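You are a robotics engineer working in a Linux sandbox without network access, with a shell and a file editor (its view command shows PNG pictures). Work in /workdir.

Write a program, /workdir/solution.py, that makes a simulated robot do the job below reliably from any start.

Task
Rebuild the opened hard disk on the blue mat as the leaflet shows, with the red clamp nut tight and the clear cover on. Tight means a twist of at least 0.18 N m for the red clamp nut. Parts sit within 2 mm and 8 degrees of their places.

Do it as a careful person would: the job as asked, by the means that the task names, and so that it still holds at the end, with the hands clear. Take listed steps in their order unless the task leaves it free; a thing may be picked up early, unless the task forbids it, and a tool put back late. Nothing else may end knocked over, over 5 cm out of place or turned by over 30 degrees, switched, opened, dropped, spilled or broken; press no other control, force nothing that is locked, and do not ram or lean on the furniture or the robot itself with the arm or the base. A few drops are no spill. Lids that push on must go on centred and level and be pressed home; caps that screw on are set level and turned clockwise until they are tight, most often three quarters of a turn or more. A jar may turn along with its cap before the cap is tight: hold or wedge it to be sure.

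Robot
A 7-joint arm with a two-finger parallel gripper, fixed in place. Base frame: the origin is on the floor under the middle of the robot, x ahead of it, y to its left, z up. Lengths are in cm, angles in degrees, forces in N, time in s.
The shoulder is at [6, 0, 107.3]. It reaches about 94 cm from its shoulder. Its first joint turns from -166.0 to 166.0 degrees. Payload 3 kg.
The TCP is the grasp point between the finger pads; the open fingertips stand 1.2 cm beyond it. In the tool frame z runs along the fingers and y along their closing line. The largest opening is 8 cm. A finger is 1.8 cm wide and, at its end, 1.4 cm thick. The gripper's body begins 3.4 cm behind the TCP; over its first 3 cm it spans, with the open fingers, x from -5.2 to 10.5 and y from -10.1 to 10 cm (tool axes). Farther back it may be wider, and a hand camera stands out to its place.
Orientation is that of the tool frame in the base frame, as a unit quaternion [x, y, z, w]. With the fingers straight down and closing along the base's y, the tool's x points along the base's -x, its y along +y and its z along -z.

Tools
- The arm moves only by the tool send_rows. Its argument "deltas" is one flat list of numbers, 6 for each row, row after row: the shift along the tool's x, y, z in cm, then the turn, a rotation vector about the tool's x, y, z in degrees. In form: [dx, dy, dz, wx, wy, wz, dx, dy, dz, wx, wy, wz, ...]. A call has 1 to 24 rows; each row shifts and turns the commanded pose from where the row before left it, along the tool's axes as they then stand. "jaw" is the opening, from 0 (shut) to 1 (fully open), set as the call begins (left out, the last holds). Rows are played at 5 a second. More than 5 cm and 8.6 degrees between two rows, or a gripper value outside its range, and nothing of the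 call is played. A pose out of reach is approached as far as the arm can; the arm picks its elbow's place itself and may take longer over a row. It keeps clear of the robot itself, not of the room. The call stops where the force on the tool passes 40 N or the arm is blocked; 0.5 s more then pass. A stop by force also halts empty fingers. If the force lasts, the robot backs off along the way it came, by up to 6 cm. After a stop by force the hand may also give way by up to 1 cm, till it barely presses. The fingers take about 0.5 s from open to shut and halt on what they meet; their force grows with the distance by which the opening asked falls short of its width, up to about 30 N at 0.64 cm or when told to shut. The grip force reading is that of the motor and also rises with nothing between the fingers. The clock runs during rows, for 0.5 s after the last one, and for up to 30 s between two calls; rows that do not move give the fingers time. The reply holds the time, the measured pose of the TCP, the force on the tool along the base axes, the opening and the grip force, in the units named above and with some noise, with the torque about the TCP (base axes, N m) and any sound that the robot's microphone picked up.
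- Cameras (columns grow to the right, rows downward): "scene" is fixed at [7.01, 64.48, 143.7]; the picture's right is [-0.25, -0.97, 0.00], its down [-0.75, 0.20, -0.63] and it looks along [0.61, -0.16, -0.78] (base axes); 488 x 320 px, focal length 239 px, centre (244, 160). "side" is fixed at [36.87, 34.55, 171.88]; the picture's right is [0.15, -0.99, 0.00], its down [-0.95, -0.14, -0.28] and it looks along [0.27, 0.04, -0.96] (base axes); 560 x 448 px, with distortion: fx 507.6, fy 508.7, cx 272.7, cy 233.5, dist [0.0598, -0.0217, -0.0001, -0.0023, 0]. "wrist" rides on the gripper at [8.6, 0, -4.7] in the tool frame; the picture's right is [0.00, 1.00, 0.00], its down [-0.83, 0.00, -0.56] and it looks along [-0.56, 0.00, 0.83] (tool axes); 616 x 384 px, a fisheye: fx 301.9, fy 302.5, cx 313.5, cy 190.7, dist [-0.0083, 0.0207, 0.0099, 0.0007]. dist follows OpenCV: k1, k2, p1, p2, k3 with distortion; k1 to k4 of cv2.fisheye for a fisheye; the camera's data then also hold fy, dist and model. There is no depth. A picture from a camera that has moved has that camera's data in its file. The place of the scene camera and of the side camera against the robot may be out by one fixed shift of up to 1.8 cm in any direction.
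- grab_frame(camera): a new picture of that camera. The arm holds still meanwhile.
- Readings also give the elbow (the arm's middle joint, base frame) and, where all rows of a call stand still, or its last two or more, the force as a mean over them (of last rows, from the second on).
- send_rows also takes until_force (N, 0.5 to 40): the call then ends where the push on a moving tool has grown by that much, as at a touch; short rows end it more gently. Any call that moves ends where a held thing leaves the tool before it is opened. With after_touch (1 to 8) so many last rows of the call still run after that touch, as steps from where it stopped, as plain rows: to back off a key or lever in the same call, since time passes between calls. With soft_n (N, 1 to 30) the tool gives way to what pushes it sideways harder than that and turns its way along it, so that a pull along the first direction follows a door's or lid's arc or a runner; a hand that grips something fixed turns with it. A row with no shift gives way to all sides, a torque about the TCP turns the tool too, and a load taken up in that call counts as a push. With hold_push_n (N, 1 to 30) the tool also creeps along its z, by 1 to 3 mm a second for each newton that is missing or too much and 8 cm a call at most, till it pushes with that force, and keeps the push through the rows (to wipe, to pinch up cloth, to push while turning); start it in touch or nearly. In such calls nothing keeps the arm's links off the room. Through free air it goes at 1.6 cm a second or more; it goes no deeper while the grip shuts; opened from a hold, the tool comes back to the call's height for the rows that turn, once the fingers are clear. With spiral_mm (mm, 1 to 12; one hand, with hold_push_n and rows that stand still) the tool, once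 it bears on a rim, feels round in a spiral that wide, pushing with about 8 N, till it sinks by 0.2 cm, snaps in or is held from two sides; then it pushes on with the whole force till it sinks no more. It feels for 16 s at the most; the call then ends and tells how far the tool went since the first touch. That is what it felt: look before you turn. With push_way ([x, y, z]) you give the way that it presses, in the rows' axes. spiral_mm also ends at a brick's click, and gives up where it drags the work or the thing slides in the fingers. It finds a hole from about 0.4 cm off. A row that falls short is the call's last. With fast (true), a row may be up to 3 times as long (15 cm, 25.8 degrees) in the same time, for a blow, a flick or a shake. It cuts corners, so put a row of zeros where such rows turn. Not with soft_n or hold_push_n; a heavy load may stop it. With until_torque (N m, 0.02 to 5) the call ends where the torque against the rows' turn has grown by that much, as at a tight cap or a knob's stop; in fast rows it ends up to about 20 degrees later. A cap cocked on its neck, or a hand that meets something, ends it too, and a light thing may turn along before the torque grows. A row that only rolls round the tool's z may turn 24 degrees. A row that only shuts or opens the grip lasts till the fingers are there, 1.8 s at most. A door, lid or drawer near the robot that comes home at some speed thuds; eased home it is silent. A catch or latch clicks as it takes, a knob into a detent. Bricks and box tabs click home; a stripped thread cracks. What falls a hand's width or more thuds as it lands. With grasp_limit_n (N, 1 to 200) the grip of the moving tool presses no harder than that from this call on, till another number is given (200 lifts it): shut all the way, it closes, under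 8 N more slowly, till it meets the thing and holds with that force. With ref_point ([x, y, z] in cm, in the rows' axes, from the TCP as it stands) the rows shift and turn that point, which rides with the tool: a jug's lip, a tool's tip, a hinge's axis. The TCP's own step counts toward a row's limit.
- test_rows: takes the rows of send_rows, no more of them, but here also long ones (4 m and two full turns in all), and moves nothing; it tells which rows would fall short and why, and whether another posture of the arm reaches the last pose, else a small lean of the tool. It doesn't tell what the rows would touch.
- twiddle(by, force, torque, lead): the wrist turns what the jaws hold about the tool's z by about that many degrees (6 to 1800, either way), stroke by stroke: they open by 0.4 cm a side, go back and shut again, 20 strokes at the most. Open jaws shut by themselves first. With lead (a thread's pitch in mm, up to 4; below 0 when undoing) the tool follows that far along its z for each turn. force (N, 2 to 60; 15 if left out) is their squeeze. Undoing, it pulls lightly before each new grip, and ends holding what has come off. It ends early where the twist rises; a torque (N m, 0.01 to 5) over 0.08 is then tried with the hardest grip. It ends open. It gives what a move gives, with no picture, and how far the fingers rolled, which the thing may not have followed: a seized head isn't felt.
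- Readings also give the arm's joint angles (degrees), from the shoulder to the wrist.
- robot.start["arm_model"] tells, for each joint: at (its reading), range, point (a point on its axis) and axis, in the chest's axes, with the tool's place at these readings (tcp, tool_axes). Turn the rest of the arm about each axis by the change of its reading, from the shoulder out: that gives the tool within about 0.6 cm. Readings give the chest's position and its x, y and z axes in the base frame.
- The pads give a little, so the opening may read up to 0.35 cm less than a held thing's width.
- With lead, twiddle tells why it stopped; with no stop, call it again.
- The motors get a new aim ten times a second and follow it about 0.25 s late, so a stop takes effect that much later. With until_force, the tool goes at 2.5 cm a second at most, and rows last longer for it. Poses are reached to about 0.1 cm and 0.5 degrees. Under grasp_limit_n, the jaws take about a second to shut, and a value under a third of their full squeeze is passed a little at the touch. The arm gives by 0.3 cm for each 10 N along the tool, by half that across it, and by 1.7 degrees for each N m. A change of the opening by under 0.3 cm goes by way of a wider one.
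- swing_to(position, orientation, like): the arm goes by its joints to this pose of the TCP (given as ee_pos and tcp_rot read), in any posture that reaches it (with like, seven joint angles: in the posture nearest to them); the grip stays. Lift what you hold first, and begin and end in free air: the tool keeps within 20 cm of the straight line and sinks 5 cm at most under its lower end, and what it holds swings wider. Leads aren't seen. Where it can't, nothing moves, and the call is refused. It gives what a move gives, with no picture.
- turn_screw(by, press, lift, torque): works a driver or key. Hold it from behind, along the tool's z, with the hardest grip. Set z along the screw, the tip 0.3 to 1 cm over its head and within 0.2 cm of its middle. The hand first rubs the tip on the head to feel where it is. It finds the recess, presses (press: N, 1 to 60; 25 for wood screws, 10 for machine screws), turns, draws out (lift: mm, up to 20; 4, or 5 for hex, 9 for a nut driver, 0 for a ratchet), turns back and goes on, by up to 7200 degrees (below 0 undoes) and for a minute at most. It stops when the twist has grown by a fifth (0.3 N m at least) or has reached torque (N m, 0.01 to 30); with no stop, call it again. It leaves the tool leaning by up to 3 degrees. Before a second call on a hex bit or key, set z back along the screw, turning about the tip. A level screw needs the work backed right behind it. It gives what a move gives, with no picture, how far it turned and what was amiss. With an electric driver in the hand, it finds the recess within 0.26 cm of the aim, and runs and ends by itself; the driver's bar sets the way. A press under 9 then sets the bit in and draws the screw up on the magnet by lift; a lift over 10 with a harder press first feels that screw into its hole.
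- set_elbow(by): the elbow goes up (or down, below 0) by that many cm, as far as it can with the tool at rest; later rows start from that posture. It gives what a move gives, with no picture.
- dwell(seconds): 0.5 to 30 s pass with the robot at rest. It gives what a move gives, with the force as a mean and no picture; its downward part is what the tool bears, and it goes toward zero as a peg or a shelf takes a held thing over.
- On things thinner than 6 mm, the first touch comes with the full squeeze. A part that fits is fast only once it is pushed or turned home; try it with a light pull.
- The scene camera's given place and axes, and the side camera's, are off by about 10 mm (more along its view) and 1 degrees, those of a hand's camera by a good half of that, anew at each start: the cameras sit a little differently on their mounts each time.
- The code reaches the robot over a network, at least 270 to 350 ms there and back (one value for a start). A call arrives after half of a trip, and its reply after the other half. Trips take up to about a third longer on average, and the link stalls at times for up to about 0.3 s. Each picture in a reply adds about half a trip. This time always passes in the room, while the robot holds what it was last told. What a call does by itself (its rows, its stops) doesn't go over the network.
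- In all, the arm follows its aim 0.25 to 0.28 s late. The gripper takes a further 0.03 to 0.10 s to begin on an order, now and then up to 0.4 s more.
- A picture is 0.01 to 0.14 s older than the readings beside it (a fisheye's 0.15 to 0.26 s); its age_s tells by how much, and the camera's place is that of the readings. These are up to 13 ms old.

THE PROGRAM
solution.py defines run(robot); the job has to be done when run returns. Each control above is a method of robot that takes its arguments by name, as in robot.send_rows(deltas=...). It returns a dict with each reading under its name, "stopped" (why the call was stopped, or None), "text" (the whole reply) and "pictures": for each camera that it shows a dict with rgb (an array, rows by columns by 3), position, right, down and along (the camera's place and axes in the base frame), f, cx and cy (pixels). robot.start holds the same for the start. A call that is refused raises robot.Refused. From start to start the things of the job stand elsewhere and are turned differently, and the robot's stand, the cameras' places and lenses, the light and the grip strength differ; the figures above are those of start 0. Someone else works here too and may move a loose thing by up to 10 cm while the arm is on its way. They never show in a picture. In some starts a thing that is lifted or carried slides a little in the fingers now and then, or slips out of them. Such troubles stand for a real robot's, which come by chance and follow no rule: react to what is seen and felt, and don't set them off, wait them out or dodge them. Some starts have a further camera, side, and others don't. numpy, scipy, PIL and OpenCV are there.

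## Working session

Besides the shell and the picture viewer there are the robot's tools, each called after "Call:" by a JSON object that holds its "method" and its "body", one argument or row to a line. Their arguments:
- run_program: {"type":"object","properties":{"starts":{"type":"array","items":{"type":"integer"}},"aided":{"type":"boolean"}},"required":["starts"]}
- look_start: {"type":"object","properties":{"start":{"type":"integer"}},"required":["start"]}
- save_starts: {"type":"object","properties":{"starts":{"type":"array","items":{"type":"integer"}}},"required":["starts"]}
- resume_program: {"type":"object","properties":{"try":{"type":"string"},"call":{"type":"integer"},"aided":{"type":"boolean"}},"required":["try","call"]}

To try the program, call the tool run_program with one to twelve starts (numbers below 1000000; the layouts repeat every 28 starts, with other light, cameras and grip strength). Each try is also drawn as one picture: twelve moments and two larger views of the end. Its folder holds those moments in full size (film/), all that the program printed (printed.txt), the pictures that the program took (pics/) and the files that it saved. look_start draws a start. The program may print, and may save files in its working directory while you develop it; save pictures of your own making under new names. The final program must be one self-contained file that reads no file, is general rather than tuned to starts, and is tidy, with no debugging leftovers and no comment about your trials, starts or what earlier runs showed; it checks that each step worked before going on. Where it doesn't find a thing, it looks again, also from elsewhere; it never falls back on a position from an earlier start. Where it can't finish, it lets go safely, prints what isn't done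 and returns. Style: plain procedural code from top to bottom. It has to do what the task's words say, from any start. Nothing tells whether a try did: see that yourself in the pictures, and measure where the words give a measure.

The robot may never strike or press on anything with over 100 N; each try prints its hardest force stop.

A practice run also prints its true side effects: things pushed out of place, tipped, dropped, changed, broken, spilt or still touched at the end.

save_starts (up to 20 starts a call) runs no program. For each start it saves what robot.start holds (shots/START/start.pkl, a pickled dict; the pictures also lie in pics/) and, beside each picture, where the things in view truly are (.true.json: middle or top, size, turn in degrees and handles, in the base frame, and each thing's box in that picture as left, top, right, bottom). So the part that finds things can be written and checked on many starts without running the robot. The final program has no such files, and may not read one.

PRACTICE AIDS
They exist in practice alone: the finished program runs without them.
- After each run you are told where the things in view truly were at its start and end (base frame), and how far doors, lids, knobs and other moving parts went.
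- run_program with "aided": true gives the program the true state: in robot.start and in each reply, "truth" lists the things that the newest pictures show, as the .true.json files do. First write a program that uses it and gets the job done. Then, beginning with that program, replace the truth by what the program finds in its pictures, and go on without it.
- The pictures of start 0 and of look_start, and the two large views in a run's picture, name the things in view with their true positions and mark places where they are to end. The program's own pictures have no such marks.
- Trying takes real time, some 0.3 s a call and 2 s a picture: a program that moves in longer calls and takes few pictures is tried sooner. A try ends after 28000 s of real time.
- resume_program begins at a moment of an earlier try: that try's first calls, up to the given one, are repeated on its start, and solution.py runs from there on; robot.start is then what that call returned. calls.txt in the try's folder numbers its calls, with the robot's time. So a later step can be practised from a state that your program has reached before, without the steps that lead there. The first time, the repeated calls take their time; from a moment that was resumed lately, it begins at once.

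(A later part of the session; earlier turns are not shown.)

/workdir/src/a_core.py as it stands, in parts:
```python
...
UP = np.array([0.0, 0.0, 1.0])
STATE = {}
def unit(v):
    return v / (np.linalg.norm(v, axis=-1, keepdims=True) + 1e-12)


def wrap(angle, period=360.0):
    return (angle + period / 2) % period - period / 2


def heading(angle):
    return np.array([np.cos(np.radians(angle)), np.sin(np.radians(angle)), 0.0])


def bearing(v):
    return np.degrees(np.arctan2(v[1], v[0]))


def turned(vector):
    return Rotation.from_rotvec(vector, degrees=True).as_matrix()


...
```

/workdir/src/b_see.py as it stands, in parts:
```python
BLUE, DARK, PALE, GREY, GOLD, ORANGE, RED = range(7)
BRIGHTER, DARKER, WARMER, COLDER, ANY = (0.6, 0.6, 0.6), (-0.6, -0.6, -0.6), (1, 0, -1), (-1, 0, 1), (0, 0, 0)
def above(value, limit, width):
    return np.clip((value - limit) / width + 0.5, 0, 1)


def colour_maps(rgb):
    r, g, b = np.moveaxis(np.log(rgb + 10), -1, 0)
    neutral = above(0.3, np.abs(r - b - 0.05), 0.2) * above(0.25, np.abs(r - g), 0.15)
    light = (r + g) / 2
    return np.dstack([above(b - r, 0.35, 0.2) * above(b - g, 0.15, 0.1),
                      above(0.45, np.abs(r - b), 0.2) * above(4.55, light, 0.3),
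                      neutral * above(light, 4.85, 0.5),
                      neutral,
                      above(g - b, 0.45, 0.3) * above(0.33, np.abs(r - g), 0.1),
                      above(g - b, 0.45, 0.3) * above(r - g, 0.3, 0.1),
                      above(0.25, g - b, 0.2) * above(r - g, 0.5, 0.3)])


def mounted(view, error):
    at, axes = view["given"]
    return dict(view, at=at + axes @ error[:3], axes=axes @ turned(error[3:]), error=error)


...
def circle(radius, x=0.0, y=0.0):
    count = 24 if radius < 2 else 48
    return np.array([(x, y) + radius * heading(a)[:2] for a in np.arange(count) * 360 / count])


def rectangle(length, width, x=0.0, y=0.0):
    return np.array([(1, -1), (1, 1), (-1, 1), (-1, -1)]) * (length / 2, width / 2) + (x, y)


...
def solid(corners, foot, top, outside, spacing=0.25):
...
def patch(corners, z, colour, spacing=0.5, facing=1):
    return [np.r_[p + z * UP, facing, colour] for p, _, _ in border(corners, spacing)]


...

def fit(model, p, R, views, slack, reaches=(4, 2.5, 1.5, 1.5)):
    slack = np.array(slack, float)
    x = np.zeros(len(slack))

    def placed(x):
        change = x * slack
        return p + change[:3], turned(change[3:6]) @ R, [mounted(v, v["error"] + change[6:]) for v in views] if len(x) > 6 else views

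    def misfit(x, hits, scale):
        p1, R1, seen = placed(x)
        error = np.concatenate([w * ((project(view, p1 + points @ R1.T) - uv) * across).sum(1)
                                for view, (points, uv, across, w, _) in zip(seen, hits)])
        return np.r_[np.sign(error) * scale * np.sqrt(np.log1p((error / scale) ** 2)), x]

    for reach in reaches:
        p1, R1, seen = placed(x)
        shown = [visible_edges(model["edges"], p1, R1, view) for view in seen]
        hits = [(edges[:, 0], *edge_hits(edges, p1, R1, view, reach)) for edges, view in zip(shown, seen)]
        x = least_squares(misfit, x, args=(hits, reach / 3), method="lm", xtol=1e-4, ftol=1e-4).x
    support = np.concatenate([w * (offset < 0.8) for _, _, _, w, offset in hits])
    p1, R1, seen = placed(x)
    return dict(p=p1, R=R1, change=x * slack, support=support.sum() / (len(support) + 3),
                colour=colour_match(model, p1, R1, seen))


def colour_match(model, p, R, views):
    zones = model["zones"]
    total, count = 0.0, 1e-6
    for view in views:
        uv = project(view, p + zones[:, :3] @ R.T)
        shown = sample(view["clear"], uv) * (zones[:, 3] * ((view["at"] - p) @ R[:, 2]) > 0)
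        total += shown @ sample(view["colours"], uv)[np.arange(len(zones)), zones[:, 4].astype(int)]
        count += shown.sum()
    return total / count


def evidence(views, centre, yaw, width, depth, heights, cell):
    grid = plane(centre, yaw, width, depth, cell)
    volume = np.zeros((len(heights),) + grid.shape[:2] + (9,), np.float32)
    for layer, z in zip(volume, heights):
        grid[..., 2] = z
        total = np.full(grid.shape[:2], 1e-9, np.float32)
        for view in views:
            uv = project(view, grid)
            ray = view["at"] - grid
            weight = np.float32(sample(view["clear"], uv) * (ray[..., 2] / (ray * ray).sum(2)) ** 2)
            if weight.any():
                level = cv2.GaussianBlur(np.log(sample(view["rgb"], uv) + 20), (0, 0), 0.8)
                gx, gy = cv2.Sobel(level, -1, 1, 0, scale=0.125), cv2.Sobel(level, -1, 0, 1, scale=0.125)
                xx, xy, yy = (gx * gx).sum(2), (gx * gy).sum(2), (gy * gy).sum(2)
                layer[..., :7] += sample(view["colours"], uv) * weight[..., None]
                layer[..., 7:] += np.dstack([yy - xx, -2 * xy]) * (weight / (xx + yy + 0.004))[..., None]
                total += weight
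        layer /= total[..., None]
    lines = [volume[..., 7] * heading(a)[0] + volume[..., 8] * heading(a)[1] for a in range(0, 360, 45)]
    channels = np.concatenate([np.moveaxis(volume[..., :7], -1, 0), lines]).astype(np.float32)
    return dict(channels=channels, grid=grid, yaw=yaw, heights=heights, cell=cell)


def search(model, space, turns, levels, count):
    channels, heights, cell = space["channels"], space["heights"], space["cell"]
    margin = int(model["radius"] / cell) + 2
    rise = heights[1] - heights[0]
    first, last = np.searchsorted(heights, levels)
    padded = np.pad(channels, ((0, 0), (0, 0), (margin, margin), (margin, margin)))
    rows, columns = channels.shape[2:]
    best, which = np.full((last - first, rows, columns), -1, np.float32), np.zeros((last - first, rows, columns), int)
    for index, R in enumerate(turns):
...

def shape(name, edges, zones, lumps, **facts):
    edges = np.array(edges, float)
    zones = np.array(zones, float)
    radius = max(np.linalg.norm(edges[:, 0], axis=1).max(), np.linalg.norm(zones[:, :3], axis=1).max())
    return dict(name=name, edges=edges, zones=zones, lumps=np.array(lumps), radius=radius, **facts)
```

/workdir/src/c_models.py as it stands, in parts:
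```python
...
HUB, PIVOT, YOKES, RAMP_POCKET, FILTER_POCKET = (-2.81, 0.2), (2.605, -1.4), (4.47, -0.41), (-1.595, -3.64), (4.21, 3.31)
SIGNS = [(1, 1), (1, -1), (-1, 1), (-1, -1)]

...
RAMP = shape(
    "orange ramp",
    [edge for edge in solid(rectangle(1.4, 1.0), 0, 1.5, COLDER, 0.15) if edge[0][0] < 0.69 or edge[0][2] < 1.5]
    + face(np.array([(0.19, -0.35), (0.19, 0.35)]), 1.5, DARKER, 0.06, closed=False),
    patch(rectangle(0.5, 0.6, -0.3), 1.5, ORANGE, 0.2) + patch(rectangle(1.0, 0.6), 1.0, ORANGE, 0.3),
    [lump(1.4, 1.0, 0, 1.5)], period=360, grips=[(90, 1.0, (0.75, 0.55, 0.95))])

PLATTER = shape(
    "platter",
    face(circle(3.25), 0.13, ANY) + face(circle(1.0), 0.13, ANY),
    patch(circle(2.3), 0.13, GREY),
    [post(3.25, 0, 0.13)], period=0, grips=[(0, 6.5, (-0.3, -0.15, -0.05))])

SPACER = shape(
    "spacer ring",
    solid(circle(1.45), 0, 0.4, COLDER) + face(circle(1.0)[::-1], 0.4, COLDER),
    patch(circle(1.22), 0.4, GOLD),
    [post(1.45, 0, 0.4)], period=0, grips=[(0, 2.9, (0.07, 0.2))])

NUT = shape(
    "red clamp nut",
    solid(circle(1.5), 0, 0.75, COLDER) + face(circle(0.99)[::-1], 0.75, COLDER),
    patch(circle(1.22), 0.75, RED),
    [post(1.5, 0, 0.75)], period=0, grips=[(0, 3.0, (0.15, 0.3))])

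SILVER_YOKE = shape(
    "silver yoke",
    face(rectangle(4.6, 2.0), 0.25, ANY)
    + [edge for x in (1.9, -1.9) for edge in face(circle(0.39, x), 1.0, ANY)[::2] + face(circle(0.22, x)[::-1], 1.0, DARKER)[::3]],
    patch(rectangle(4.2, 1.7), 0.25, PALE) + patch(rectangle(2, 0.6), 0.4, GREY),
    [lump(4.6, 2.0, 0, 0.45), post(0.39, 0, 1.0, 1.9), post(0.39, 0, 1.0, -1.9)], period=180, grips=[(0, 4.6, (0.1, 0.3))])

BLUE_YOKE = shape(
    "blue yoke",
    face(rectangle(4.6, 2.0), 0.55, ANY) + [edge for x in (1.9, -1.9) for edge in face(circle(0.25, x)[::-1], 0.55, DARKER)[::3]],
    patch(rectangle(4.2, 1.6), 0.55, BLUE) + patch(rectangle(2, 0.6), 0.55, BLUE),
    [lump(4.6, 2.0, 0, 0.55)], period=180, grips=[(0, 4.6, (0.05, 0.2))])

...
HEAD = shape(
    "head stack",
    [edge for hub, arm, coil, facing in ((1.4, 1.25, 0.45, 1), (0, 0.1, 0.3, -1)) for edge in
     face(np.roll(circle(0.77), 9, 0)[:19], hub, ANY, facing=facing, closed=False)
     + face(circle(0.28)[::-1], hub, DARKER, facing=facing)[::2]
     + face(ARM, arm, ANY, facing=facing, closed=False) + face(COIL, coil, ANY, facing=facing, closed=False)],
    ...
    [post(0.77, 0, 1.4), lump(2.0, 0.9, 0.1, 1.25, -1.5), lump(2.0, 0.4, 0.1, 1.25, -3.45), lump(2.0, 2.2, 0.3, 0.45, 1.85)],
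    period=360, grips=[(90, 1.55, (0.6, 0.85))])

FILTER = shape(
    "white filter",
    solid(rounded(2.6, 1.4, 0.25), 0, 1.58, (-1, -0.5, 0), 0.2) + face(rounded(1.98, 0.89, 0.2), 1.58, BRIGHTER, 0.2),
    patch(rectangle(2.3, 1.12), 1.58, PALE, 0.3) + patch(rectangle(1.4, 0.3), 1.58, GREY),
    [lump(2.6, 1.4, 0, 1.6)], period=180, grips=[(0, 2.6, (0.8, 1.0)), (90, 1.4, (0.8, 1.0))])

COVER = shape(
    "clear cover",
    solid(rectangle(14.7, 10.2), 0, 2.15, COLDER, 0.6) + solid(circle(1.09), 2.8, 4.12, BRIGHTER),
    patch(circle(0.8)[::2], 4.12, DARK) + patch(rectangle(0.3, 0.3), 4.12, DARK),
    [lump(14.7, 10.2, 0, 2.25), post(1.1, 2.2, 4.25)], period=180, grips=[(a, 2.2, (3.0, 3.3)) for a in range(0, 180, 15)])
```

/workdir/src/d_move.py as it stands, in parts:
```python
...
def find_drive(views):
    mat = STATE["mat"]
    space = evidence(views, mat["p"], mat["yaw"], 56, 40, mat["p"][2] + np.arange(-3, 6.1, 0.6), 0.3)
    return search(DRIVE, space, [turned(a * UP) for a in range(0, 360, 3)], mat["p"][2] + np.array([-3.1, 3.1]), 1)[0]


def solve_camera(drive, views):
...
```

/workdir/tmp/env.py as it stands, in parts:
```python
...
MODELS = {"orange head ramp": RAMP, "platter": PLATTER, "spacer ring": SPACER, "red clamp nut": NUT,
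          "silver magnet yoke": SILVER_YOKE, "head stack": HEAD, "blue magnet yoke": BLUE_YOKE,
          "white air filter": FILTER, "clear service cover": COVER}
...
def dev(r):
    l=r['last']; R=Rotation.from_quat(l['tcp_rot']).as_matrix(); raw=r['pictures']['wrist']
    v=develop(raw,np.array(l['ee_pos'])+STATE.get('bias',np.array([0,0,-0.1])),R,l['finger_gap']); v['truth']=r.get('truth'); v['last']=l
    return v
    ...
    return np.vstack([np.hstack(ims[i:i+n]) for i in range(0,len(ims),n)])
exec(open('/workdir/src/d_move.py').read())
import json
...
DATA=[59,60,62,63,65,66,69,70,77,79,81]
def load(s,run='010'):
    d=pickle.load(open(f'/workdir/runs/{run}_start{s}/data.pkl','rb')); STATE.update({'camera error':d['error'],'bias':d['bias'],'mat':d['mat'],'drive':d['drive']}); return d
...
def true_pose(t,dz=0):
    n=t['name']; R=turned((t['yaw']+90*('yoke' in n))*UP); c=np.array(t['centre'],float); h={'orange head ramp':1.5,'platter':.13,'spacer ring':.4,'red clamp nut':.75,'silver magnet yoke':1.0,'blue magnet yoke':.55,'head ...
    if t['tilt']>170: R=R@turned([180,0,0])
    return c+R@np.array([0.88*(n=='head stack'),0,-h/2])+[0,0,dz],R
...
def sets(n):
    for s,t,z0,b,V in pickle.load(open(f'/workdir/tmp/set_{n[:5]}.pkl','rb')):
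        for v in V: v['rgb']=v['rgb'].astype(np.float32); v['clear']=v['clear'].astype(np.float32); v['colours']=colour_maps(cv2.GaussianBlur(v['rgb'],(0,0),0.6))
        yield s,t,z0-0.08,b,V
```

```bash
cd /workdir; python3 - <<'E'
s=open('src/b_see.py').read()
a=s.index('def search('); b=s.index('def shape(')
s=s[:a]+'''def search(model, space, turns, levels, count, trim=0.0):
    heights, cell = space["heights"], space["cell"]
    rise, trim = heights[1] - heights[0], int(trim / cell)
    margin, spare = int(model["radius"] / cell) + 2, int(model["radius"] / rise) + 2
    first, last = np.searchsorted(heights, levels)
    grid = space["grid"][trim:-trim or None, trim:-trim or None, :2]
    size = (last - first,) + grid.shape[:2]
    padded = np.pad(space["channels"], ((0, 0), (spare, spare), (margin, margin), (margin, margin)))
    windows = np.lib.stride_tricks.sliding_window_view(padded, size, (1, 2, 3))
    best, which = np.full(size, -1, np.float32), np.zeros(size, int)
    for index, R in enumerate(turns):
        local = turned(-space["yaw"] * UP) @ R
        edges = model["edges"][(model["edges"][:, 2:4] @ R[2]).max(1) > 0.7]
        edges = edges[np.abs(edges[:, 1] @ R[2]) < 0.7]
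        zones = model["zones"][model["zones"][:, 3] * R[2, 2] >= 0]
        kinds = 7 + np.round(bearing((edges[:, 1] @ local.T).T) / 22.5) % 8
        score = np.zeros_like(best)
        for points, kinds in ((edges[:, 0], kinds), (zones[:, :3], zones[:, 4])):
            cells = np.round(points @ local.T / (cell, cell, rise)) + (margin + trim, margin + trim, first + spare)
            cells = np.c_[cells, kinds][np.linspace(0, len(cells) - 1, min(len(cells), 60)).astype(int)].astype(int)
            score += sum(windows[kind, z, y, x] for x, y, z, kind in cells) / max(len(cells), 1) / 2
        which[score > best] = index
        best = np.maximum(best, score)
    found = []
    for _ in range(count):
        z, y, x = np.unravel_index(best.argmax(), size)
        found.append(dict(model=model, p=np.r_[grid[y, x], heights[first + z]], R=turns[which[z, y, x]], score=float(best[z, y, x])))
        best[:, np.linalg.norm(grid - grid[y, x], axis=2) < model["radius"]] = -1
    return found


'''+s[b:]
s=s.replace('return dict(p=p1, R=R1, change','return dict(model=model, p=p1, R=R1, change')
s=s.replace('(zones[:, 3] * ((view["at"] - p) @ R[:, 2]) > 0)','(zones[:, 3] * ((view["at"] - p) @ R[:, 2]) >= 0)')
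open('src/b_see.py','w').write(s)
E
cat > tmp/t8.py <<'E'
exec(open('/workdir/tmp/env.py').read())
for s in [int(a) for a in sys.argv[1:]] or DATA:
    d=load(s); V=[dev(r) for r in d['log'][:14]]; mat=d['mat']; mat['p']=mat['p']-0.08*UP
    T={}
    for r in d['log'][:6]:
        for t in r['truth']: T[(t['name'],)+tuple(np.round(t['centre']))]=t
    t0=time.time(); space=evidence(V[:6],mat['p'],mat['yaw'],72,46,mat['p'][2]+np.arange(-0.3,4.7,0.3),0.2); t1=time.time()
    out=[]
    for n,m in MODELS.items():
        t2=time.time(); k={'platter':3,'spacer ring':2}.get(n,1)
        step=min(15,35/m['radius']); turns=[turned(a*UP) for a in np.arange(0,m['period']+1e-3,step)]
        if 'head stack'==n: turns+=[R@turned([180,0,0]) for R in turns]
        lv=(-0.1,0.1) if 'cover' in n else (-0.1,2.3)
        F=search(m,space,turns,mat['p'][2]+np.array(lv),k+1)
        tt=[true_pose(t)[0] for t in T.values() if t['name']==n]
        out.append(n[:6]+' '+' '.join('%.2f%s'%(f['score'],'' if min(np.linalg.norm((f['p']-p)[:2]) for p in tt)<0.9 else 'x') for f in F))
    print(s%28,'%.0f+%.0fs'%(t1-t0,time.time()-t1),' | '.join(out),flush=True)
E
python3 tmp/t8.py
```

```text
3 5+8s orange 0.71 0.47x | platte 0.90 0.89 0.88 0.66x | spacer 0.93 0.92 0.43x | red cl 0.93 0.45x | silver 0.68 0.60x | head s 0.82 0.57x | blue m 0.86 0.69x | white  0.85 0.66x | clear  0.69x 0.68
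4 5+8s orange 0.55 0.40x | platte 0.93 0.90 0.89 0.66x | spacer 0.92 0.89 0.45x | red cl 0.96 0.45x | silver 0.65 0.60x | head s 0.73 0.56x | blue m 0.82 0.69x | white  0.83 0.65x | clear  0.72x 0.72
6 4+8s orange 0.63 0.43x | platte 0.92 0.91 0.90 0.66x | spacer 0.92 0.91 0.45x | red cl 0.95 0.45x | silver 0.70 0.60x | head s 0.75 0.58x | blue m 0.86 0.64x | white  0.84 0.67x | clear  0.72 0.71x
7 4+9s orange 0.57 0.40x | platte 0.93 0.93 0.92 0.68x | spacer 0.90 0.82 0.44x | red cl 0.94 0.45x | silver 0.67 0.59x | head s 0.79 0.57x | blue m 0.84 0.67x | white  0.82 0.66x | clear  0.72x 0.69
9 3+9s orange 0.72 0.41x | platte 0.91 0.90 0.88 0.68x | spacer 0.93 0.90 0.44x | red cl 0.95 0.45x | silver 0.71 0.59x | head s 0.74 0.55x | blue m 0.87 0.68x | white  0.79 0.67x | clear  0.73x 0.69
10 3+9s orange 0.75 0.45x | platte 0.93 0.87 0.86 0.68x | spacer 0.90 0.89 0.42x | red cl 0.93 0.45x | silver 0.64 0.60x | head s 0.79 0.55x | blue m 0.81 0.66x | white  0.85 0.66x | clear  0.76x 0.71
13 5+9s orange 0.72 0.41x | platte 0.92 0.88 0.86 0.65x | spacer 0.91 0.86 0.43x | red cl 0.94 0.44x | silver 0.65 0.60x | head s 0.82 0.57x | blue m 0.85 0.66x | white  0.86 0.69x | clear  0.73x 0.65x
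14 3+9s orange 0.67 0.36x | platte 0.94 0.93 0.91 0.68x | spacer 0.91 0.90 0.47x | red cl 0.95 0.45x | silver 0.70 0.61x | head s 0.57x 0.57x | blue m 0.87 0.68x | white  0.84 0.67x | clear  0.70 0.68x
21 3+10s orange 0.52 0.32x | platte 0.94 0.91 0.85 0.65x | spacer 0.92 0.91 0.43x | red cl 0.93 0.44x | silver 0.68 0.61x | head s 0.76 0.56x | blue m 0.83 0.70x | white  0.85 0.71x | clear  0.68x 0.63x
23 3+9s orange 0.66 0.45x | platte 0.91 0.88 0.84 0.66x | spacer 0.92 0.92 0.44x | red cl 0.94 0.45x | silver 0.73 0.61x | head s 0.74 0.60x | blue m 0.84 0.68x | white  0.83 0.68x | clear  0.75x 0.72
25 3+9s orange 0.65 0.45x | platte 0.94 0.92 0.92 0.68x | spacer 0.92 0.90 0.43x | red cl 0.94 0.45x | silver 0.67 0.61x | head s 0.78 0.57x | blue m 0.84 0.67x | white  0.82 0.66x | clear  0.74x 0.69
```

```bash
cd /workdir; python3 - <<'E'
s=open('src/b_see.py').read()
s=s.replace("score = np.zeros_like(best)\n","score = np.ones_like(best)\n").replace("score += sum(windows[kind, z, y, x] for x, y, z, kind in cells) / max(len(cells), 1) / 2","score *= np.maximum(sum(windows[kind, z, y, x] for x, y, z, kind in cells), 0) / max(len(cells), 1)")
open('src/b_see.py','w').write(s)
s=open('src/c_models.py').read()
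s=s.replace("patch(rectangle(0.3, 0.3), 4.12, DARK),","patch(rectangle(0.3, 0.3), 4.12, DARK) + patch(rectangle(11, 7), 2.15, BLUE, 3),")
open('src/c_models.py','w').write(s)
s=open('tmp/t8.py').read()
s=s.replace("if 'head stack'==n: turns+=[R@turned([180,0,0]) for R in turns]","if 'head stack'==n: turns=[R@turned([0,t,0])@turned([f,0,0]) for R in turns for t in (-17,0,17) for f in (0,180)]").replace("(-0.1,2.3)","(-0.1,2.3+0.9*('head stack'==n))")
open('tmp/t8.py','w').write(s)
E
python3 tmp/t8.py; cat > tmp/t9.py <<'E'
exec(open('/workdir/tmp/env.py').read())
for s in DATA[:4]:
    d=load(s); V=[dev(r) for r in d['log'][:14]]; dr=d['drive']
    g=solve_camera(dr,[mounted(v,np.zeros(6)) for v in V[6:]]); print(g['p'],g['support'],g['colour'])
    f=find_drive([mounted(v,np.zeros(6)) for v in V[:6]]); print(f['p'],f['score'],bearing(f['R'][:,0]),bearing(g['R'][:,0]))
E
python3 tmp/t9.py
```

```text
3 5+19s orange 0.50 0.21x | platte 0.80 0.79 0.77 0.37x | spacer 0.87 0.84 0.14x | red cl 0.87 0.04x | silver 0.44 0.24x | head s 0.66 0.29x | blue m 0.73 0.41x | white  0.70 0.33x | clear  0.33x 0.32
4 4+17s orange 0.30 0.15x | platte 0.86 0.79 0.78 0.35x | spacer 0.85 0.79 0.06x | red cl 0.91 0.06x | silver 0.39 0.24x | head s 0.56 0.30x | blue m 0.64 0.39x | white  0.67 0.39x | clear  0.44 0.32x
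6 4+17s orange 0.38 0.18x | platte 0.85 0.82 0.79 0.34x | spacer 0.84 0.84 0.06x | red cl 0.91 0.08x | silver 0.45 0.23x | head s 0.55 0.29x | blue m 0.73 0.31x | white  0.69 0.39x | clear  0.43 0.30x
7 3+19s orange 0.33 0.15x | platte 0.87 0.85 0.83 0.35x | spacer 0.81 0.67 0.06x | red cl 0.89 0.08x | silver 0.42 0.24x | head s 0.62 0.30x | blue m 0.68 0.35x | white  0.64 0.39x | clear  0.37 0.29x
9 3+18s orange 0.50 0.17x | platte 0.81 0.79 0.76 0.37x | spacer 0.87 0.81 0.08x | red cl 0.91 0.08x | silver 0.47 0.22x | head s 0.54 0.28x | blue m 0.73 0.36x | white  0.58 0.42x | clear  0.37 0.32x
10 4+18s orange 0.55 0.18x | platte 0.87 0.74 0.71 0.37x | spacer 0.80 0.79 0.12x | red cl 0.87 0.07x | silver 0.37 0.23x | head s 0.63 0.29x | blue m 0.63 0.34x | white  0.71 0.38x | clear  0.40 0.33x
13 3+18s orange 0.52 0.16x | platte 0.85 0.77 0.71 0.38x | spacer 0.82 0.74 0.14x | red cl 0.88 0.06x | silver 0.38 0.23x | head s 0.67 0.30x | blue m 0.70 0.35x | white  0.73 0.44x | clear  0.31x 0.30
14 3+20s orange 0.45 0.13x | platte 0.87 0.86 0.82 0.35x | spacer 0.82 0.81 0.21x | red cl 0.90 0.09x | silver 0.47 0.30x | head s 0.32x 0.30x | blue m 0.74 0.40x | white  0.68 0.39x | clear  0.38 0.30x
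21 4+21s orange 0.26 0.10x | platte 0.88 0.82 0.69 0.36x | spacer 0.85 0.84 0.05x | red cl 0.87 0.04x | silver 0.43 0.24x | head s 0.57 0.33x | blue m 0.69 0.42x | white  0.70 0.48x | clear  0.27x 0.26x
23 5+22s orange 0.43 0.20x | platte 0.82 0.76 0.69 0.34x | spacer 0.85 0.84 0.09x | red cl 0.88 0.06x | silver 0.49 0.27x | head s 0.54 0.30x | blue m 0.68 0.37x | white  0.68 0.42x | clear  0.43 0.33x
25 5+22s orange 0.42 0.20x | platte 0.88 0.84 0.84 0.35x | spacer 0.85 0.81 0.15x | red cl 0.88 0.11x | silver 0.42 0.28x | head s 0.61 0.32x | blue m 0.68 0.38x | white  0.66 0.37x | clear  0.37 0.32x
[54.04 44.93 75.18] 0.8792057422814001 0.85315096
[53.57 44.91 75.28] 0.6772746443748474 -45.00000000000002 -44.86650319383948
[57.7  41.42 75.1 ] 0.8766364079623236 0.8498185
[57.45 41.11 75.18] 0.7021235823631287 -45.00000000000002 -44.93398466107744
[57.58 34.35 75.2 ] 0.8639410071711534 0.8864095
[58.05 34.71 74.1 ] 0.675281286239624 -45.00000000000002 -44.56728926699027
[31.46 69.99 75.11] 0.8751442378525288 0.8650289
[31.8  70.6  74.59] 0.7035925388336182 0.0 0.1365396974118117
```

```bash
cd /workdir; python3 - <<'E'
s=open('src/b_see.py').read()
a=s.index('        score = np.ones_like(best)'); b=s.index('        which[score')
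s=s[:a]+'''        cues = [(edges[:, 0], kinds, 1.0)]
        cues += [(zones[zones[:, 4] == kind, :3], zones[zones[:, 4] == kind, 4], 1 / len(set(zones[:, 4]))) for kind in set(zones[:, 4])]
        score = np.ones_like(best)
        for points, kinds, power in cues:
            cells = np.round(points @ local.T / (cell, cell, rise)) + (margin + trim, margin + trim, first + spare)
            cells = np.c_[cells, kinds][np.linspace(0, len(cells) - 1, min(len(cells), int(60 * power))).astype(int)].astype(int)
            score *= (np.maximum(sum(windows[kind, z, y, x] for x, y, z, kind in cells), 0) / max(len(cells), 1)) ** np.float32(power)
'''+s[b:]
s=s.replace("above(light, 4.85, 0.5)","above(light, 4.75, 0.4)")
open('src/b_see.py','w').write(s)
s=open('src/c_models.py').read()
s=s.replace("solid(rectangle(14.7, 10.2), 0, 2.15, COLDER, 0.6) + solid(circle(1.09)","solid(rectangle(14.7, 10.2), 0, 2.15, COLDER, 0.9) + solid(circle(1.09)")
open('src/c_models.py','w').write(s)
E
python3 tmp/t8.py 59 69 70 77 79 63;  python3 tmp/t9.py
```

```text
3 6+24s orange 0.50 0.21x | platte 0.80 0.79 0.77 0.37x | spacer 0.87 0.84 0.14x | red cl 0.87 0.04x | silver 0.49 0.27x | head s 0.66 0.29x | blue m 0.73 0.41x | white  0.70 0.37x | clear  0.35 0.28x
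13 6+25s orange 0.52 0.16x | platte 0.85 0.77 0.71 0.38x | spacer 0.82 0.74 0.14x | red cl 0.88 0.06x | silver 0.42 0.25x | head s 0.66 0.29x | blue m 0.70 0.35x | white  0.74 0.47x | clear  0.32 0.20x
14 6+24s orange 0.45 0.13x | platte 0.87 0.86 0.82 0.35x | spacer 0.82 0.81 0.21x | red cl 0.90 0.09x | silver 0.50 0.31x | head s 0.31x 0.31 | blue m 0.74 0.40x | white  0.69 0.45x | clear  0.40 0.26x
21 3+24s orange 0.26 0.10x | platte 0.88 0.82 0.69 0.36x | spacer 0.85 0.84 0.05x | red cl 0.87 0.04x | silver 0.48 0.28x | head s 0.57 0.30x | blue m 0.69 0.42x | white  0.70 0.51x | clear  0.26 0.23x
23 5+23s orange 0.43 0.20x | platte 0.82 0.76 0.69 0.34x | spacer 0.85 0.84 0.09x | red cl 0.88 0.06x | silver 0.51 0.29x | head s 0.53 0.31x | blue m 0.68 0.37x | white  0.70 0.45x | clear  0.45 0.27x
7 3+21s orange 0.33 0.15x | platte 0.87 0.85 0.83 0.35x | spacer 0.81 0.67 0.06x | red cl 0.89 0.08x | silver 0.45 0.27x | head s 0.58 0.31x | blue m 0.68 0.35x | white  0.66 0.42x | clear  0.39 0.24x
[54.04 44.93 75.18] 0.8797858235520583 0.8590101
[53.57 44.91 75.28] 0.6316232085227966 -45.00000000000002 -44.87322342151447
[57.7  41.42 75.1 ] 0.8762156428501845 0.85804147
[57.45 41.11 75.18] 0.6532221436500549 -45.00000000000002 -44.92712768998472
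[57.58 34.35 75.2 ] 0.859662749133242 0.89386916
[58.05 34.71 74.1 ] 0.6296361684799194 -45.00000000000002 -44.5702337058583
[31.46 69.99 75.11] 0.8743411594402394 0.8775724
[31.8  70.6  74.59] 0.6648997068405151 0.0 0.1405669780068776
```

```bash
cd /workdir; python3 - <<'E'
s=open('src/b_see.py').read()
s=s.replace("margin, spare = int(model[\"radius\"] / cell) + 2, int(model[\"radius\"] / rise) + 2","margin, spare = int(model[\"radius\"] / cell) + 2, int(2 * model[\"radius\"] / rise) + 2")
s=s.replace("cells = np.round(points @ local.T / (cell, cell, rise))","cells = np.round((points @ local.T - lowest(model, R) * UP) / (cell, cell, rise))")
s=s.replace('''        found.append(dict(model=model, p=np.r_[grid[y, x], heights[first + z]], R=turns[which[z, y, x]], score=float(best[z, y, x])))''','''        R = turns[which[z, y, x]]
        found.append(dict(model=model, p=np.r_[grid[y, x], heights[first + z] - lowest(model, R)], R=R, score=float(best[z, y, x])))''')
s=s.replace('''def search(''','''def lowest(model, R):
    return (model["hull"] @ R[2]).min()


def search(''')
s=s[:s.index('def shape(')]+'''def shape(name, edges, zones, lumps, **facts):
    hull = np.array([np.r_[corner + (x, y), z + side * height] for x, y, z, a, b, height, radius, _ in lumps for side in (1, -1)
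                     for corner in (circle(radius)[::2] if radius else rectangle(2 * a, 2 * b))])
    return dict(name=name, edges=np.array(edges, float), zones=np.array(zones, float), lumps=np.array(lumps), hull=hull,
                radius=np.linalg.norm(hull[:, :2], axis=1).max(), height=hull[:, 2].max(), **facts)
'''
s=s.replace("margin, spare = int(model[\"radius\"] / cell) + 2, int(2 * model[\"radius\"] / rise) + 2","extent = np.hypot(model[\"radius\"], model[\"height\"])\n    margin, spare = int(extent / cell) + 2, int(2 * extent / rise) + 2")
open('src/b_see.py','w').write(s)
s=open('src/c_models.py').read()
s=s.replace('SIGNS = [','''UPRIGHT, OVERTURNED = np.eye(3), turned([180, 0, 0])
SIDES = [turned(v) for v in ([90, 0, 0], [-90, 0, 0], [0, 90, 0], [0, -90, 0])]
SIGNS = [''')
s=s.replace("period=360, grips=[(90, 1.0, (0.75, 0.55, 0.95))])","count=1, period=360, rests=[UPRIGHT, OVERTURNED] + SIDES,\n    grips=[(angle, 1.0, 1.15, (0.6, 0.4, 0.25)) for angle in (90, 270)])")
s=s.replace("period=0, grips=[(0, 6.5, (-0.3, -0.15, -0.05))])","count=3, period=0, rests=[UPRIGHT], grips=[(0, 6.5, 0.065, (0.55, 0.35, 0.2, 0.05))])")
s=s.replace("period=0, grips=[(0, 2.9, (0.07, 0.2))])","count=2, period=0, rests=[UPRIGHT], grips=[(0, 2.9, 0.2, (0.3, 0.15))])")
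s=s.replace("period=0, grips=[(0, 3.0, (0.15, 0.3))])","count=1, period=0, rests=[UPRIGHT], grips=[(0, 3.0, 0.4, (0.28,))])")
s=s.replace("period=180, grips=[(0, 4.6, (0.1, 0.3))])","\n    count=1, period=180, rests=[UPRIGHT, OVERTURNED], grips=[(0, 4.6, 0.15, (0.25, 0.1))])")
s=s.replace("period=180, grips=[(0, 4.6, (0.05, 0.2))])","count=1, period=180, rests=[UPRIGHT, OVERTURNED], grips=[(0, 4.6, 0.4, (0.35, 0.2))])")
s=s.replace("period=360, grips=[(90, 1.55, (0.6, 0.85))])","count=1, period=360, rests=[UPRIGHT, OVERTURNED], grips=[(angle, 1.55, 1.0, (0.45, 0.25)) for angle in (90, 270)])")
s=s.replace("period=180, grips=[(0, 2.6, (0.8, 1.0)), (90, 1.4, (0.8, 1.0))])","count=1, period=180, rests=[UPRIGHT, OVERTURNED] + SIDES[::2],\n    grips=[(0, 2.6, 1.2, (0.6, 0.4, 0.25)), (90, 1.4, 1.2, (0.6, 0.4, 0.25))])")
s=s.replace("period=180, grips=[(a, 2.2, (3.0, 3.3)) for a in range(0, 180, 15)])","count=1, period=180, rests=[UPRIGHT],\n    grips=[(angle, 2.2, 3.6, (0.7, 0.45)) for angle in range(0, 180, 15)])")
s+="\nPARTS = [RAMP, PLATTER, SPACER, NUT, SILVER_YOKE, HEAD, BLUE_YOKE, FILTER, COVER]\n"
open('src/c_models.py','w').write(s)
open('src/e_find.py','w').write('''

def tilt_of(R):
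    return np.degrees(np.arccos(np.clip(R[2, 2], -1, 1)))


def middle_of(thing):
    return thing["p"] + thing["R"][:, 2] * thing["model"]["height"] / 2


def quality(thing):
    return thing["support"] * thing["colour"]


def levelled(R):
    axis = R[:, np.abs(R[2]).argmax()] * np.sign(R[2, np.abs(R[2]).argmax()])
    return turned(unit(np.cross(axis, UP)) * np.degrees(np.arccos(min(axis[2], 1)))) @ R


def leans(angles, directions):
    return [np.eye(3)] + [turned(angle * heading(a)) for angle in angles for a in np.arange(directions) * 360 / directions]


def refine(model, p, R, views):
    spin = 4 if model["period"] else 0.001
    thing = fit(model, p, R, views, [0.3, 0.3, 0.3, 6, 6, spin], (6, 4, 2.5, 1.5, 1.5))
    R = levelled(thing["R"])
    if np.degrees(Rotation.from_matrix(R.T @ thing["R"]).magnitude()) < 3.5:
        thing = fit(model, middle_of(thing) - R[:, 2] * model["height"] / 2, R, views, [0.3, 0.3, 0.3, 0.001, 0.001, spin], (2.5, 1.5))
    return thing


def measure(guess, views, span=1.2):
    model, ground = guess["model"], STATE["mat"]["p"][2]
    foot = guess["p"][2] + lowest(model, guess["R"]) - ground
    size = 2 * (np.hypot(model["radius"], model["height"]) + span)
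    space = evidence(views, guess["p"], 0, size, size, ground + np.arange(-0.4, foot + 1 + model["height"] + model["radius"] / 2, 0.2), 0.12)
    spins = np.arange(-3, 4) * min(6, 18 / model["radius"]) if model["period"] else [0]
    turns = [lean @ turned(a * UP) @ guess["R"] for a in spins for lean in leans([10, 20][:2 * (model is not COVER)], 8)]
    guess = search(model, space, turns, ground + np.array([max(foot - 1, -0.3), foot + 1]), 1, size / 2 - span)[0]
    best = refine(model, guess["p"], guess["R"], views)
    twins = [best["R"] @ turned(a * UP) for a in [180] * (model is RAMP)] + [best["R"] @ OVERTURNED] * (model is HEAD)
    others = [refine(model, middle_of(best) - R[:, 2] * model["height"] / 2, R, views) for R in twins]
    return max([best] + others, key=lambda thing: thing["support"])
''')
s=open('tmp/env.py').read()
s=s.replace("exec(open('/workdir/src/d_move.py').read())","for f in sorted(glob.glob('/workdir/src/[d-p]_*.py')): exec(open(f).read())")
open('tmp/env.py','w').write(s)
E
cat > tmp/t10.py <<'E'
exec(open('/workdir/tmp/env.py').read())
rng=np.random.default_rng(0)
for n,model in MODELS.items():
    if len(sys.argv)>1 and not any(a in n for a in sys.argv[1:]): continue
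    out=[];t0=time.time()
    for s,t,z0,b,V in sets(n):
        STATE['mat']=dict(p=np.array([0,0,z0]))
        p,R=true_pose(t,z0-75.2); p[2]=max(p[2],z0) if t['tilt']<90 else p[2]
        g=dict(model=model,p=p+rng.uniform(-.4,.4,3),R=turned(rng.uniform(-7,7)*UP+180*UP*(n=='orange head ramp')*(s%2))@R)
        f=measure(g,V); e=f['p']-b*[1,1,0]-p; dy=wrap(bearing(f['R'][:,0])-bearing(R[:,0])) if model['period'] else 0
        out.append(np.r_[e,dy,tilt_of(f['R'])-t['tilt'],f['support'],f['colour']])
        if np.abs(e).max()>0.15 or abs(dy)>3 or abs(out[-1][4])>2: print('  ',s%28,out[-1])
    print(n,'%.1fs'%((time.time()-t0)/len(out)),'min q',np.min(out,0)[-2:],np.median(out,0)[-2:])
E
python3 tmp/t10.py
```

```text
   3 [  0.19   0.11   0.16 175.12  23.84   0.54   0.88]
   6 [-0.01  0.04 -0.25 -0.43  0.    0.85  0.99]
   7 [ -0.27  -0.4    0.   179.28   0.     0.48   0.75]
   13 [   0.41   -0.22    0.02 -179.78    0.      0.51    0.86]
   21 [-0.43 -0.06 -0.15 -3.22 13.86  0.22  0.48]
   23 [   0.36    0.13    0.21 -172.79   28.6     0.46    0.93]
orange head ramp 0.5s min q [0.22 0.48] [0.79 0.93]
platter 0.5s min q [0.73 0.94] [0.83 1.  ]
spacer ring 0.2s min q [0.58 0.88] [0.78 0.98]
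red clamp nut 0.2s min q [0.8 1. ] [0.91 1.  ]
silver magnet yoke 0.4s min q [0.77 0.82] [0.85 0.87]
   4 [-0.11  0.22 -0.18  0.21 -0.4   0.77  0.9 ]
   14 [-0.19 -0.3  -0.31 -0.18  0.16  0.79  0.9 ]
   23 [ 0.19  0.09  0.08 -0.07  0.16  0.85  0.96]
head stack 0.9s min q [0.77 0.85] [0.81 0.96]
   23 [-0.    0.03 -0.09  0.55  3.67  0.91  1.  ]
blue magnet yoke 0.4s min q [0.81 0.94] [0.9 1. ]
white air filter 0.3s min q [0.82 1.  ] [0.86 1.  ]
clear service cover 5.7s min q [0.52 0.64] [0.6  0.88]
```

```bash
cd /workdir; python3 - <<'E'
s=open('src/e_find.py').read()
a=s.index('def refine(')
s=s[:a]+'''def posed(thing, R):
    return dict(thing, p=middle_of(thing) - R[:, 2] * thing["model"]["height"] / 2, R=R)


def refine(guess, views):
    model = guess["model"]
    spin = 4 if model["period"] else 0.001
    free = fit(model, guess["p"], guess["R"], views, [0.3, 0.3, 0.3, 6, 6, spin], (6, 4, 2.5, 1.5, 1.5))
    flat = posed(free, levelled(free["R"]))
    flat = fit(model, flat["p"], flat["R"], views, [0.3, 0.3, 0.3, 0.001, 0.001, spin], (4, 2.5, 1.5))
    return flat if flat["support"] > free["support"] - 0.06 else free


def measure(guess, views, span=1.2):
    model, ground = guess["model"], STATE["mat"]["p"][2]
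    foot = guess["p"][2] + lowest(model, guess["R"]) - ground
    size = 2 * (np.hypot(model["radius"], model["height"]) + span)
    top = foot + 1.2 + model["height"] + model["radius"] / 2 * (model is not COVER)
    space = evidence(views, guess["p"], 0, size, size, ground + np.arange(-0.4, top, 0.2), 0.12)
    spins = np.arange(-3, 4) * min(6, 18 / model["radius"]) if model["period"] else [0]
    things = []
    for twin in [UPRIGHT] + model.get("twins", []):
        turns = [lean @ turned(a * UP) @ guess["R"] @ twin for a in spins for lean in leans([10, 20] * (model is not COVER), 8)]
        things.append(refine(search(model, space, turns, ground + np.array([max(foot - 1, -0.3), foot + 1]), 1, size / 2 - span)[0], views))
    return max(things, key=lambda thing: thing["support"])
'''
open('src/e_find.py','w').write(s)
s=open('src/c_models.py').read()
s=s.replace("rests=[UPRIGHT, OVERTURNED] + SIDES,","rests=[UPRIGHT, OVERTURNED] + SIDES, twins=[turned(180 * UP)],")
s=s.replace("rests=[UPRIGHT, OVERTURNED], grips=[(angle, 1.55","rests=[UPRIGHT, OVERTURNED], twins=[OVERTURNED],\n    grips=[(angle, 1.55")
open('src/c_models.py','w').write(s)
E
python3 tmp/t10.py
```

```text
   6 [-0.01  0.04 -0.25 -0.74  0.    0.83  0.99]
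orange head ramp 0.7s min q [0.58 0.38] [0.83 0.94]
platter 0.6s min q [0.73 0.94] [0.84 1.  ]
spacer ring 0.3s min q [0.61 0.88] [0.79 0.98]
red clamp nut 0.3s min q [0.82 1.  ] [0.91 1.  ]
silver magnet yoke 0.4s min q [0.78 0.82] [0.85 0.87]
   4 [-0.11  0.22 -0.18  0.21 -0.4   0.77  0.9 ]
   14 [-0.19 -0.3  -0.31 -0.18  0.16  0.79  0.9 ]
   23 [ 0.19  0.09  0.08 -0.07  0.16  0.85  0.96]
head stack 1.5s min q [0.77 0.85] [0.8  0.96]
   21 [ 0.02 -0.03 -0.05 -0.35  3.44  0.96  1.  ]
   23 [-0.    0.03 -0.09  0.55  3.67  0.91  1.  ]
blue magnet yoke 0.5s min q [0.82 0.94] [0.91 1.  ]
white air filter 0.5s min q [0.82 1.  ] [0.86 1.  ]
clear service cover 4.0s min q [0.53 0.64] [0.6  0.88]
```

```bash
cd /workdir; python3 - <<'E'
s=open('src/b_see.py').read()
s=s.replace("def fit(model, p, R, views, slack, reaches=(4, 2.5, 1.5, 1.5)):","def fit(model, p, R, views, slack, reaches, axes=np.eye(3)):")
s=s.replace("return p + change[:3], turned(change[3:6]) @ R, [mounted(v, v[\"error\"] + change[6:]) for v in views] if len(x) > 6 else views",
 "seen = [mounted(view, view[\"error\"] + change[6:]) for view in views] if len(x) > 6 else views\n        return p + axes @ change[:3], turned(axes @ change[3:6]) @ R, seen")
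open('src/b_see.py','w').write(s)
s=open('src/e_find.py').read()
s=s.replace('''    flat = fit(model, flat["p"], flat["R"], views, [0.3, 0.3, 0.3, 0.001, 0.001, spin], (4, 2.5, 1.5))
    return flat if flat["support"] > free["support"] - 0.06 else free''','''    flat = fit(model, flat["p"], flat["R"], views, [0.3, 0.3, 0.3, 0.001, 0.001, spin], (4, 2.5, 1.5))
    return flat if flat["support"] > free["support"] - 0.06 or tilt_of(flat["R"] @ free["R"].T) < 4 else free''')
s+='''

def is_sure(thing):
    return quality(thing) > thing["model"].get("doubt", 0.45)


def is_new(thing, known):
    return all(np.linalg.norm((middle_of(thing) - middle_of(other))[:2]) > 0.5 * thing["model"]["radius"]
               or abs(thing["p"][2] - other["p"][2]) > 1.2 for other in known if other["model"] is thing["model"])


def orientations(model, thorough):
    yaws = [turned(a * UP) for a in np.arange(0, 360, min(12, 35 / model["radius"]))] if model["period"] else [UPRIGHT]
    yaws = yaws[:len(yaws) * model["period"] // 360 + 1]
    if not thorough:
        return yaws
    return [yaw @ lean @ rest for yaw in yaws for lean in leans([18] * (model is not COVER), 4 if model["period"] else 8) for rest in model["rests"]]


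def spot_parts(views, models, centre, width, depth):
    ground = STATE["mat"]["p"][2]
    space = evidence(views, centre, STATE["mat"]["yaw"], width, depth, ground + np.arange(-0.3, 4.7, 0.3), 0.2)
    found = []
    for model in models:
        known = [thing for thing in STATE["fitted"] if thing["model"] is model]
        for thorough in (False, True):
            if len(known) < model["count"]:
                for guess in search(model, space, orientations(model, thorough), ground + np.array([-0.1, 2.5]), model["count"] + 2):
                    if len(known) < model["count"] and guess["score"] > 0.15 and is_new(guess, known):
                        thing = measure(guess, views)
                        if is_sure(thing) and is_new(thing, known):
                            known.append(thing)
                            found.append(thing)
    return found
'''
open('src/e_find.py','w').write(s)
s=open('src/c_models.py').read()
s=s.replace("count=1, period=180, rests=[UPRIGHT],\n","count=1, period=180, rests=[UPRIGHT], doubt=0.25,\n")
open('src/c_models.py','w').write(s)
E
cat > tmp/t11.py <<'E'
exec(open('/workdir/tmp/env.py').read())
_m=measure
def measure(g,V,**k):
    t=_m(g,V,**k); tt=[true_pose(x)[0] for x in T.values() if MODELS.get(x['name']) is g['model']]
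    out.append('%s %.2f*%.2f%s'%(g['model']['name'][:4],t['support'],t['colour'],'' if min(np.linalg.norm((t['p']-p)[:2]) for p in tt)<0.6 else 'X')); return t
for s in [int(a) for a in sys.argv[1:]] or DATA:
    d=load(s); V=[dev(r) for r in d['log'][:14]]; mat=d['mat']; mat['p']=mat['p']-0.08*UP; STATE['fitted']=[]
    T={}; out=[]
    for r in d['log'][:6]:
        for t in r['truth']: T[(t['name'],)+tuple(np.round(t['centre']))]=t
    t0=time.time(); F=spot_parts(V,PARTS,mat['p'],72,46)
    print(s%28,len(F),'%.0fs'%(time.time()-t0),' | '.join(out),flush=True)
E
(python3 tmp/t11.py 59 60 62 63 65 66 > tmp/o1.txt &  python3 tmp/t11.py 69 70 77 79 81 > tmp/o2.txt; wait); cat tmp/o1.txt tmp/o2.txt
```

```text
3 12 45s oran 0.98*0.82 | plat 0.92*1.00 | plat 0.93*1.00 | plat 0.87*1.00 | spac 0.78*0.89 | spac 0.77*0.88 | red  0.91*1.00 | silv 0.91*0.85 | head 0.88*0.89 | blue 0.99*1.00 | whit 0.75*0.99 | clea 0.48*0.83
4 12 63s oran 0.97*0.52 | plat 0.86*1.00 | plat 0.89*1.00 | plat 0.79*1.00 | spac 0.60*0.82 | spac 0.62*0.80 | red  0.87*1.00 | silv 0.87*0.77 | head 0.85*0.79 | blue 0.98*1.00 | whit 0.91*0.99 | clea 0.52*0.91
6 12 70s oran 0.67*0.90 | plat 0.82*0.97 | plat 0.84*1.00 | plat 0.86*1.00 | spac 0.66*0.85 | spac 0.65*0.87 | red  0.82*0.97 | silv 0.90*0.83 | head 0.90*0.78 | blue 0.98*1.00 | whit 0.89*1.00 | clea 0.60*0.87
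7 12 77s oran 0.93*0.74 | plat 0.83*1.00 | plat 0.86*1.00 | plat 0.80*0.99 | spac 0.75*0.88 | spac 0.66*0.79 | red  0.90*1.00 | silv 0.90*0.79 | head 0.95*0.89 | blue 0.97*1.00 | whit 0.90*1.00 | clea 0.53*0.92
9 12 84s oran 0.89*0.83 | plat 0.85*1.00 | plat 0.87*1.00 | plat 0.83*1.00 | spac 0.70*0.88 | spac 0.63*0.81 | red  0.83*1.00 | silv 0.85*0.78 | head 0.85*0.70 | blue 0.96*1.00 | whit 0.84*1.00 | clea 0.53*0.91
10 12 87s oran 0.95*0.84 | plat 0.83*1.00 | plat 0.72*1.00 | plat 0.81*1.00 | spac 0.57*0.87 | spac 0.57*0.84 | red  0.85*1.00 | silv 0.85*0.80 | head 0.82*0.73 | blue 0.96*1.00 | whit 0.85*1.00 | clea 0.51*0.85
13 12 44s oran 0.89*0.81 | plat 0.83*0.99 | plat 0.85*1.00 | plat 0.79*1.00 | spac 0.64*0.88 | spac 0.63*0.78 | red  0.84*1.00 | silv 0.82*0.83 | head 0.89*0.94 | blue 0.97*1.00 | whit 0.92*1.00 | clea 0.49*0.85
14 12 103s oran 0.92*0.69 | plat 0.81*1.00 | plat 0.84*1.00 | plat 0.82*0.99 | spac 0.65*0.87 | spac 0.71*0.85 | red  0.88*0.99 | silv 0.90*0.78 | head 0.33*0.59X | head 0.38*0.64X | head 0.34*0.69X | head 0.83*0.81 | blue 0.98*1.00 | whit 0.80*1.00 | clea 0.53*0.88bash:  3099 Killed                     python3 tmp/t11.py 69 70 77 79 81 > tmp/o2.txt
```

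```bash
cd /workdir; python3 - <<'E'
s=open('src/b_see.py').read()
s=s.replace('''    extent = np.hypot(model["radius"], model["height"])
    margin, spare = int(extent / cell) + 2, int(2 * extent / rise) + 2
''','''    margin = int(np.hypot(model["radius"], model["height"]) / cell) + 2
''')
s=s.replace("((0, 0), (spare, spare), (margin, margin), (margin, margin))","((0, 0), (0, size[0]), (margin, margin), (margin, margin))")
s=s.replace("+ (margin + trim, margin + trim, first + spare)\n","+ (margin + trim, margin + trim, first)\n            cells[:, 2] = np.clip(cells[:, 2], 0, len(heights))\n")
s=s.replace("channels = np.concatenate([np.moveaxis(volume[..., :7], -1, 0), lines]).astype(np.float32)","channels = np.concatenate([np.moveaxis(volume[..., :7], -1, 0), lines], dtype=np.float32)")
s=s.replace("lines = [volume[..., 7] * heading(a)[0] + volume[..., 8] * heading(a)[1] for a in range(0, 360, 45)]","lines = [volume[..., 7:] @ np.float32(heading(a)[:2]) for a in range(0, 360, 45)]")
open('src/b_see.py','w').write(s)
s=open('src/e_find.py').read()
s=s.replace('"doubt", 0.45','"doubt", 0.36')
open('src/e_find.py','w').write(s)
E
/usr/bin/time -v python3 tmp/t11.py 77 79 81 2>&1 | egrep '^[0-9]|Maximum res'; cat runs/008_start0/printed.txt | grep -n -i -A12 'twiddle' | head -30 | cut -c1-420
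```

```text
1:twiddle p [59.32 47.1  79.34] err [ 0.   -0.02 -0.21] [  -0.19    0.35 -179.08] F [0.05, 0.11, -0.14] T [0.02, 0.04, -0.01] gap 4.44 0.0 t 286.0 ['fingers rolled: 900.0', 'strokes: 6']
2-   truth red clamp nut [-2.72  0.14  3.1 ] -54.12 0 [78.0, 78.7]
3:twiddle p [59.29 47.1  79.23] err [-0.03  0.   -0.11] [ -0.21  -0.1  -43.53] F [-0.2, 0.2, -0.12] T [0.02, 0.01, -0.03] gap 4.44 0.1 t 310.9 ['fingers rolled: 188.0', 'strokes: 3', 'stopped: the twist at the wrist rose to the torque asked for']
4-   truth red clamp nut [-2.72  0.14  3.1 ] 107.88 0 [77.9, 78.7]
5-yaw 48.006133672441244
6-jaw p [59.29 47.1  79.23] err [0. 0. 0.] [0. 0. 0.] F [0.0, 0.05, -0.06] T [0.01, 0.0, -0.03] gap 4.03 0.1 t 312.8 []
7-===== silver
8-jaw p [63.48 24.51 77.74] err [-0.05  0.02  0.02] [-0.   -0.    0.19] F [0.17, 0.05, -0.07] T [0.01, 0.01, -0.03] gap 4.57 18.0 t 325.2 []
9-   truth silver magnet yoke [ 16.06 -12.91   1.9 ] -2.1199999999999974 0 [76.6, 77.6]
10-   truth silver magnet yoke [ 16.06 -12.91   6.2 ] -2.1199999999999974 0 [80.9, 81.9]
11-   truth silver magnet yoke [ 4.49 -0.44  3.5 ] 27.880000000000003 0 [78.2, 79.2]
12-insert p [64.04 41.49 77.82] err [-0.01 -0.03 -0.07] [-0.11  0.02  0.28] F [0.6, -0.6, -1.6] T [-0.02, 0.01, -0.02] gap 4.57 17.9 t 337.4 []
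13-   tip z 1.4230000000000018 lateral [ 0.05 -0.01]
14-   truth silver magnet yoke [ 4.49 -0.44  2.  ] 27.880000000000003 0 [76.7, 77.7]
15-jaw p [63.96 41.63 77.86] err [-0.09  0.11 -0.03] [-0.23  0.03  0.4 ] F [-1.45, 2.1, 0.31] T [0.02, -0.01, -0.06] gap 5.14 0.1 t 339.4 []
```

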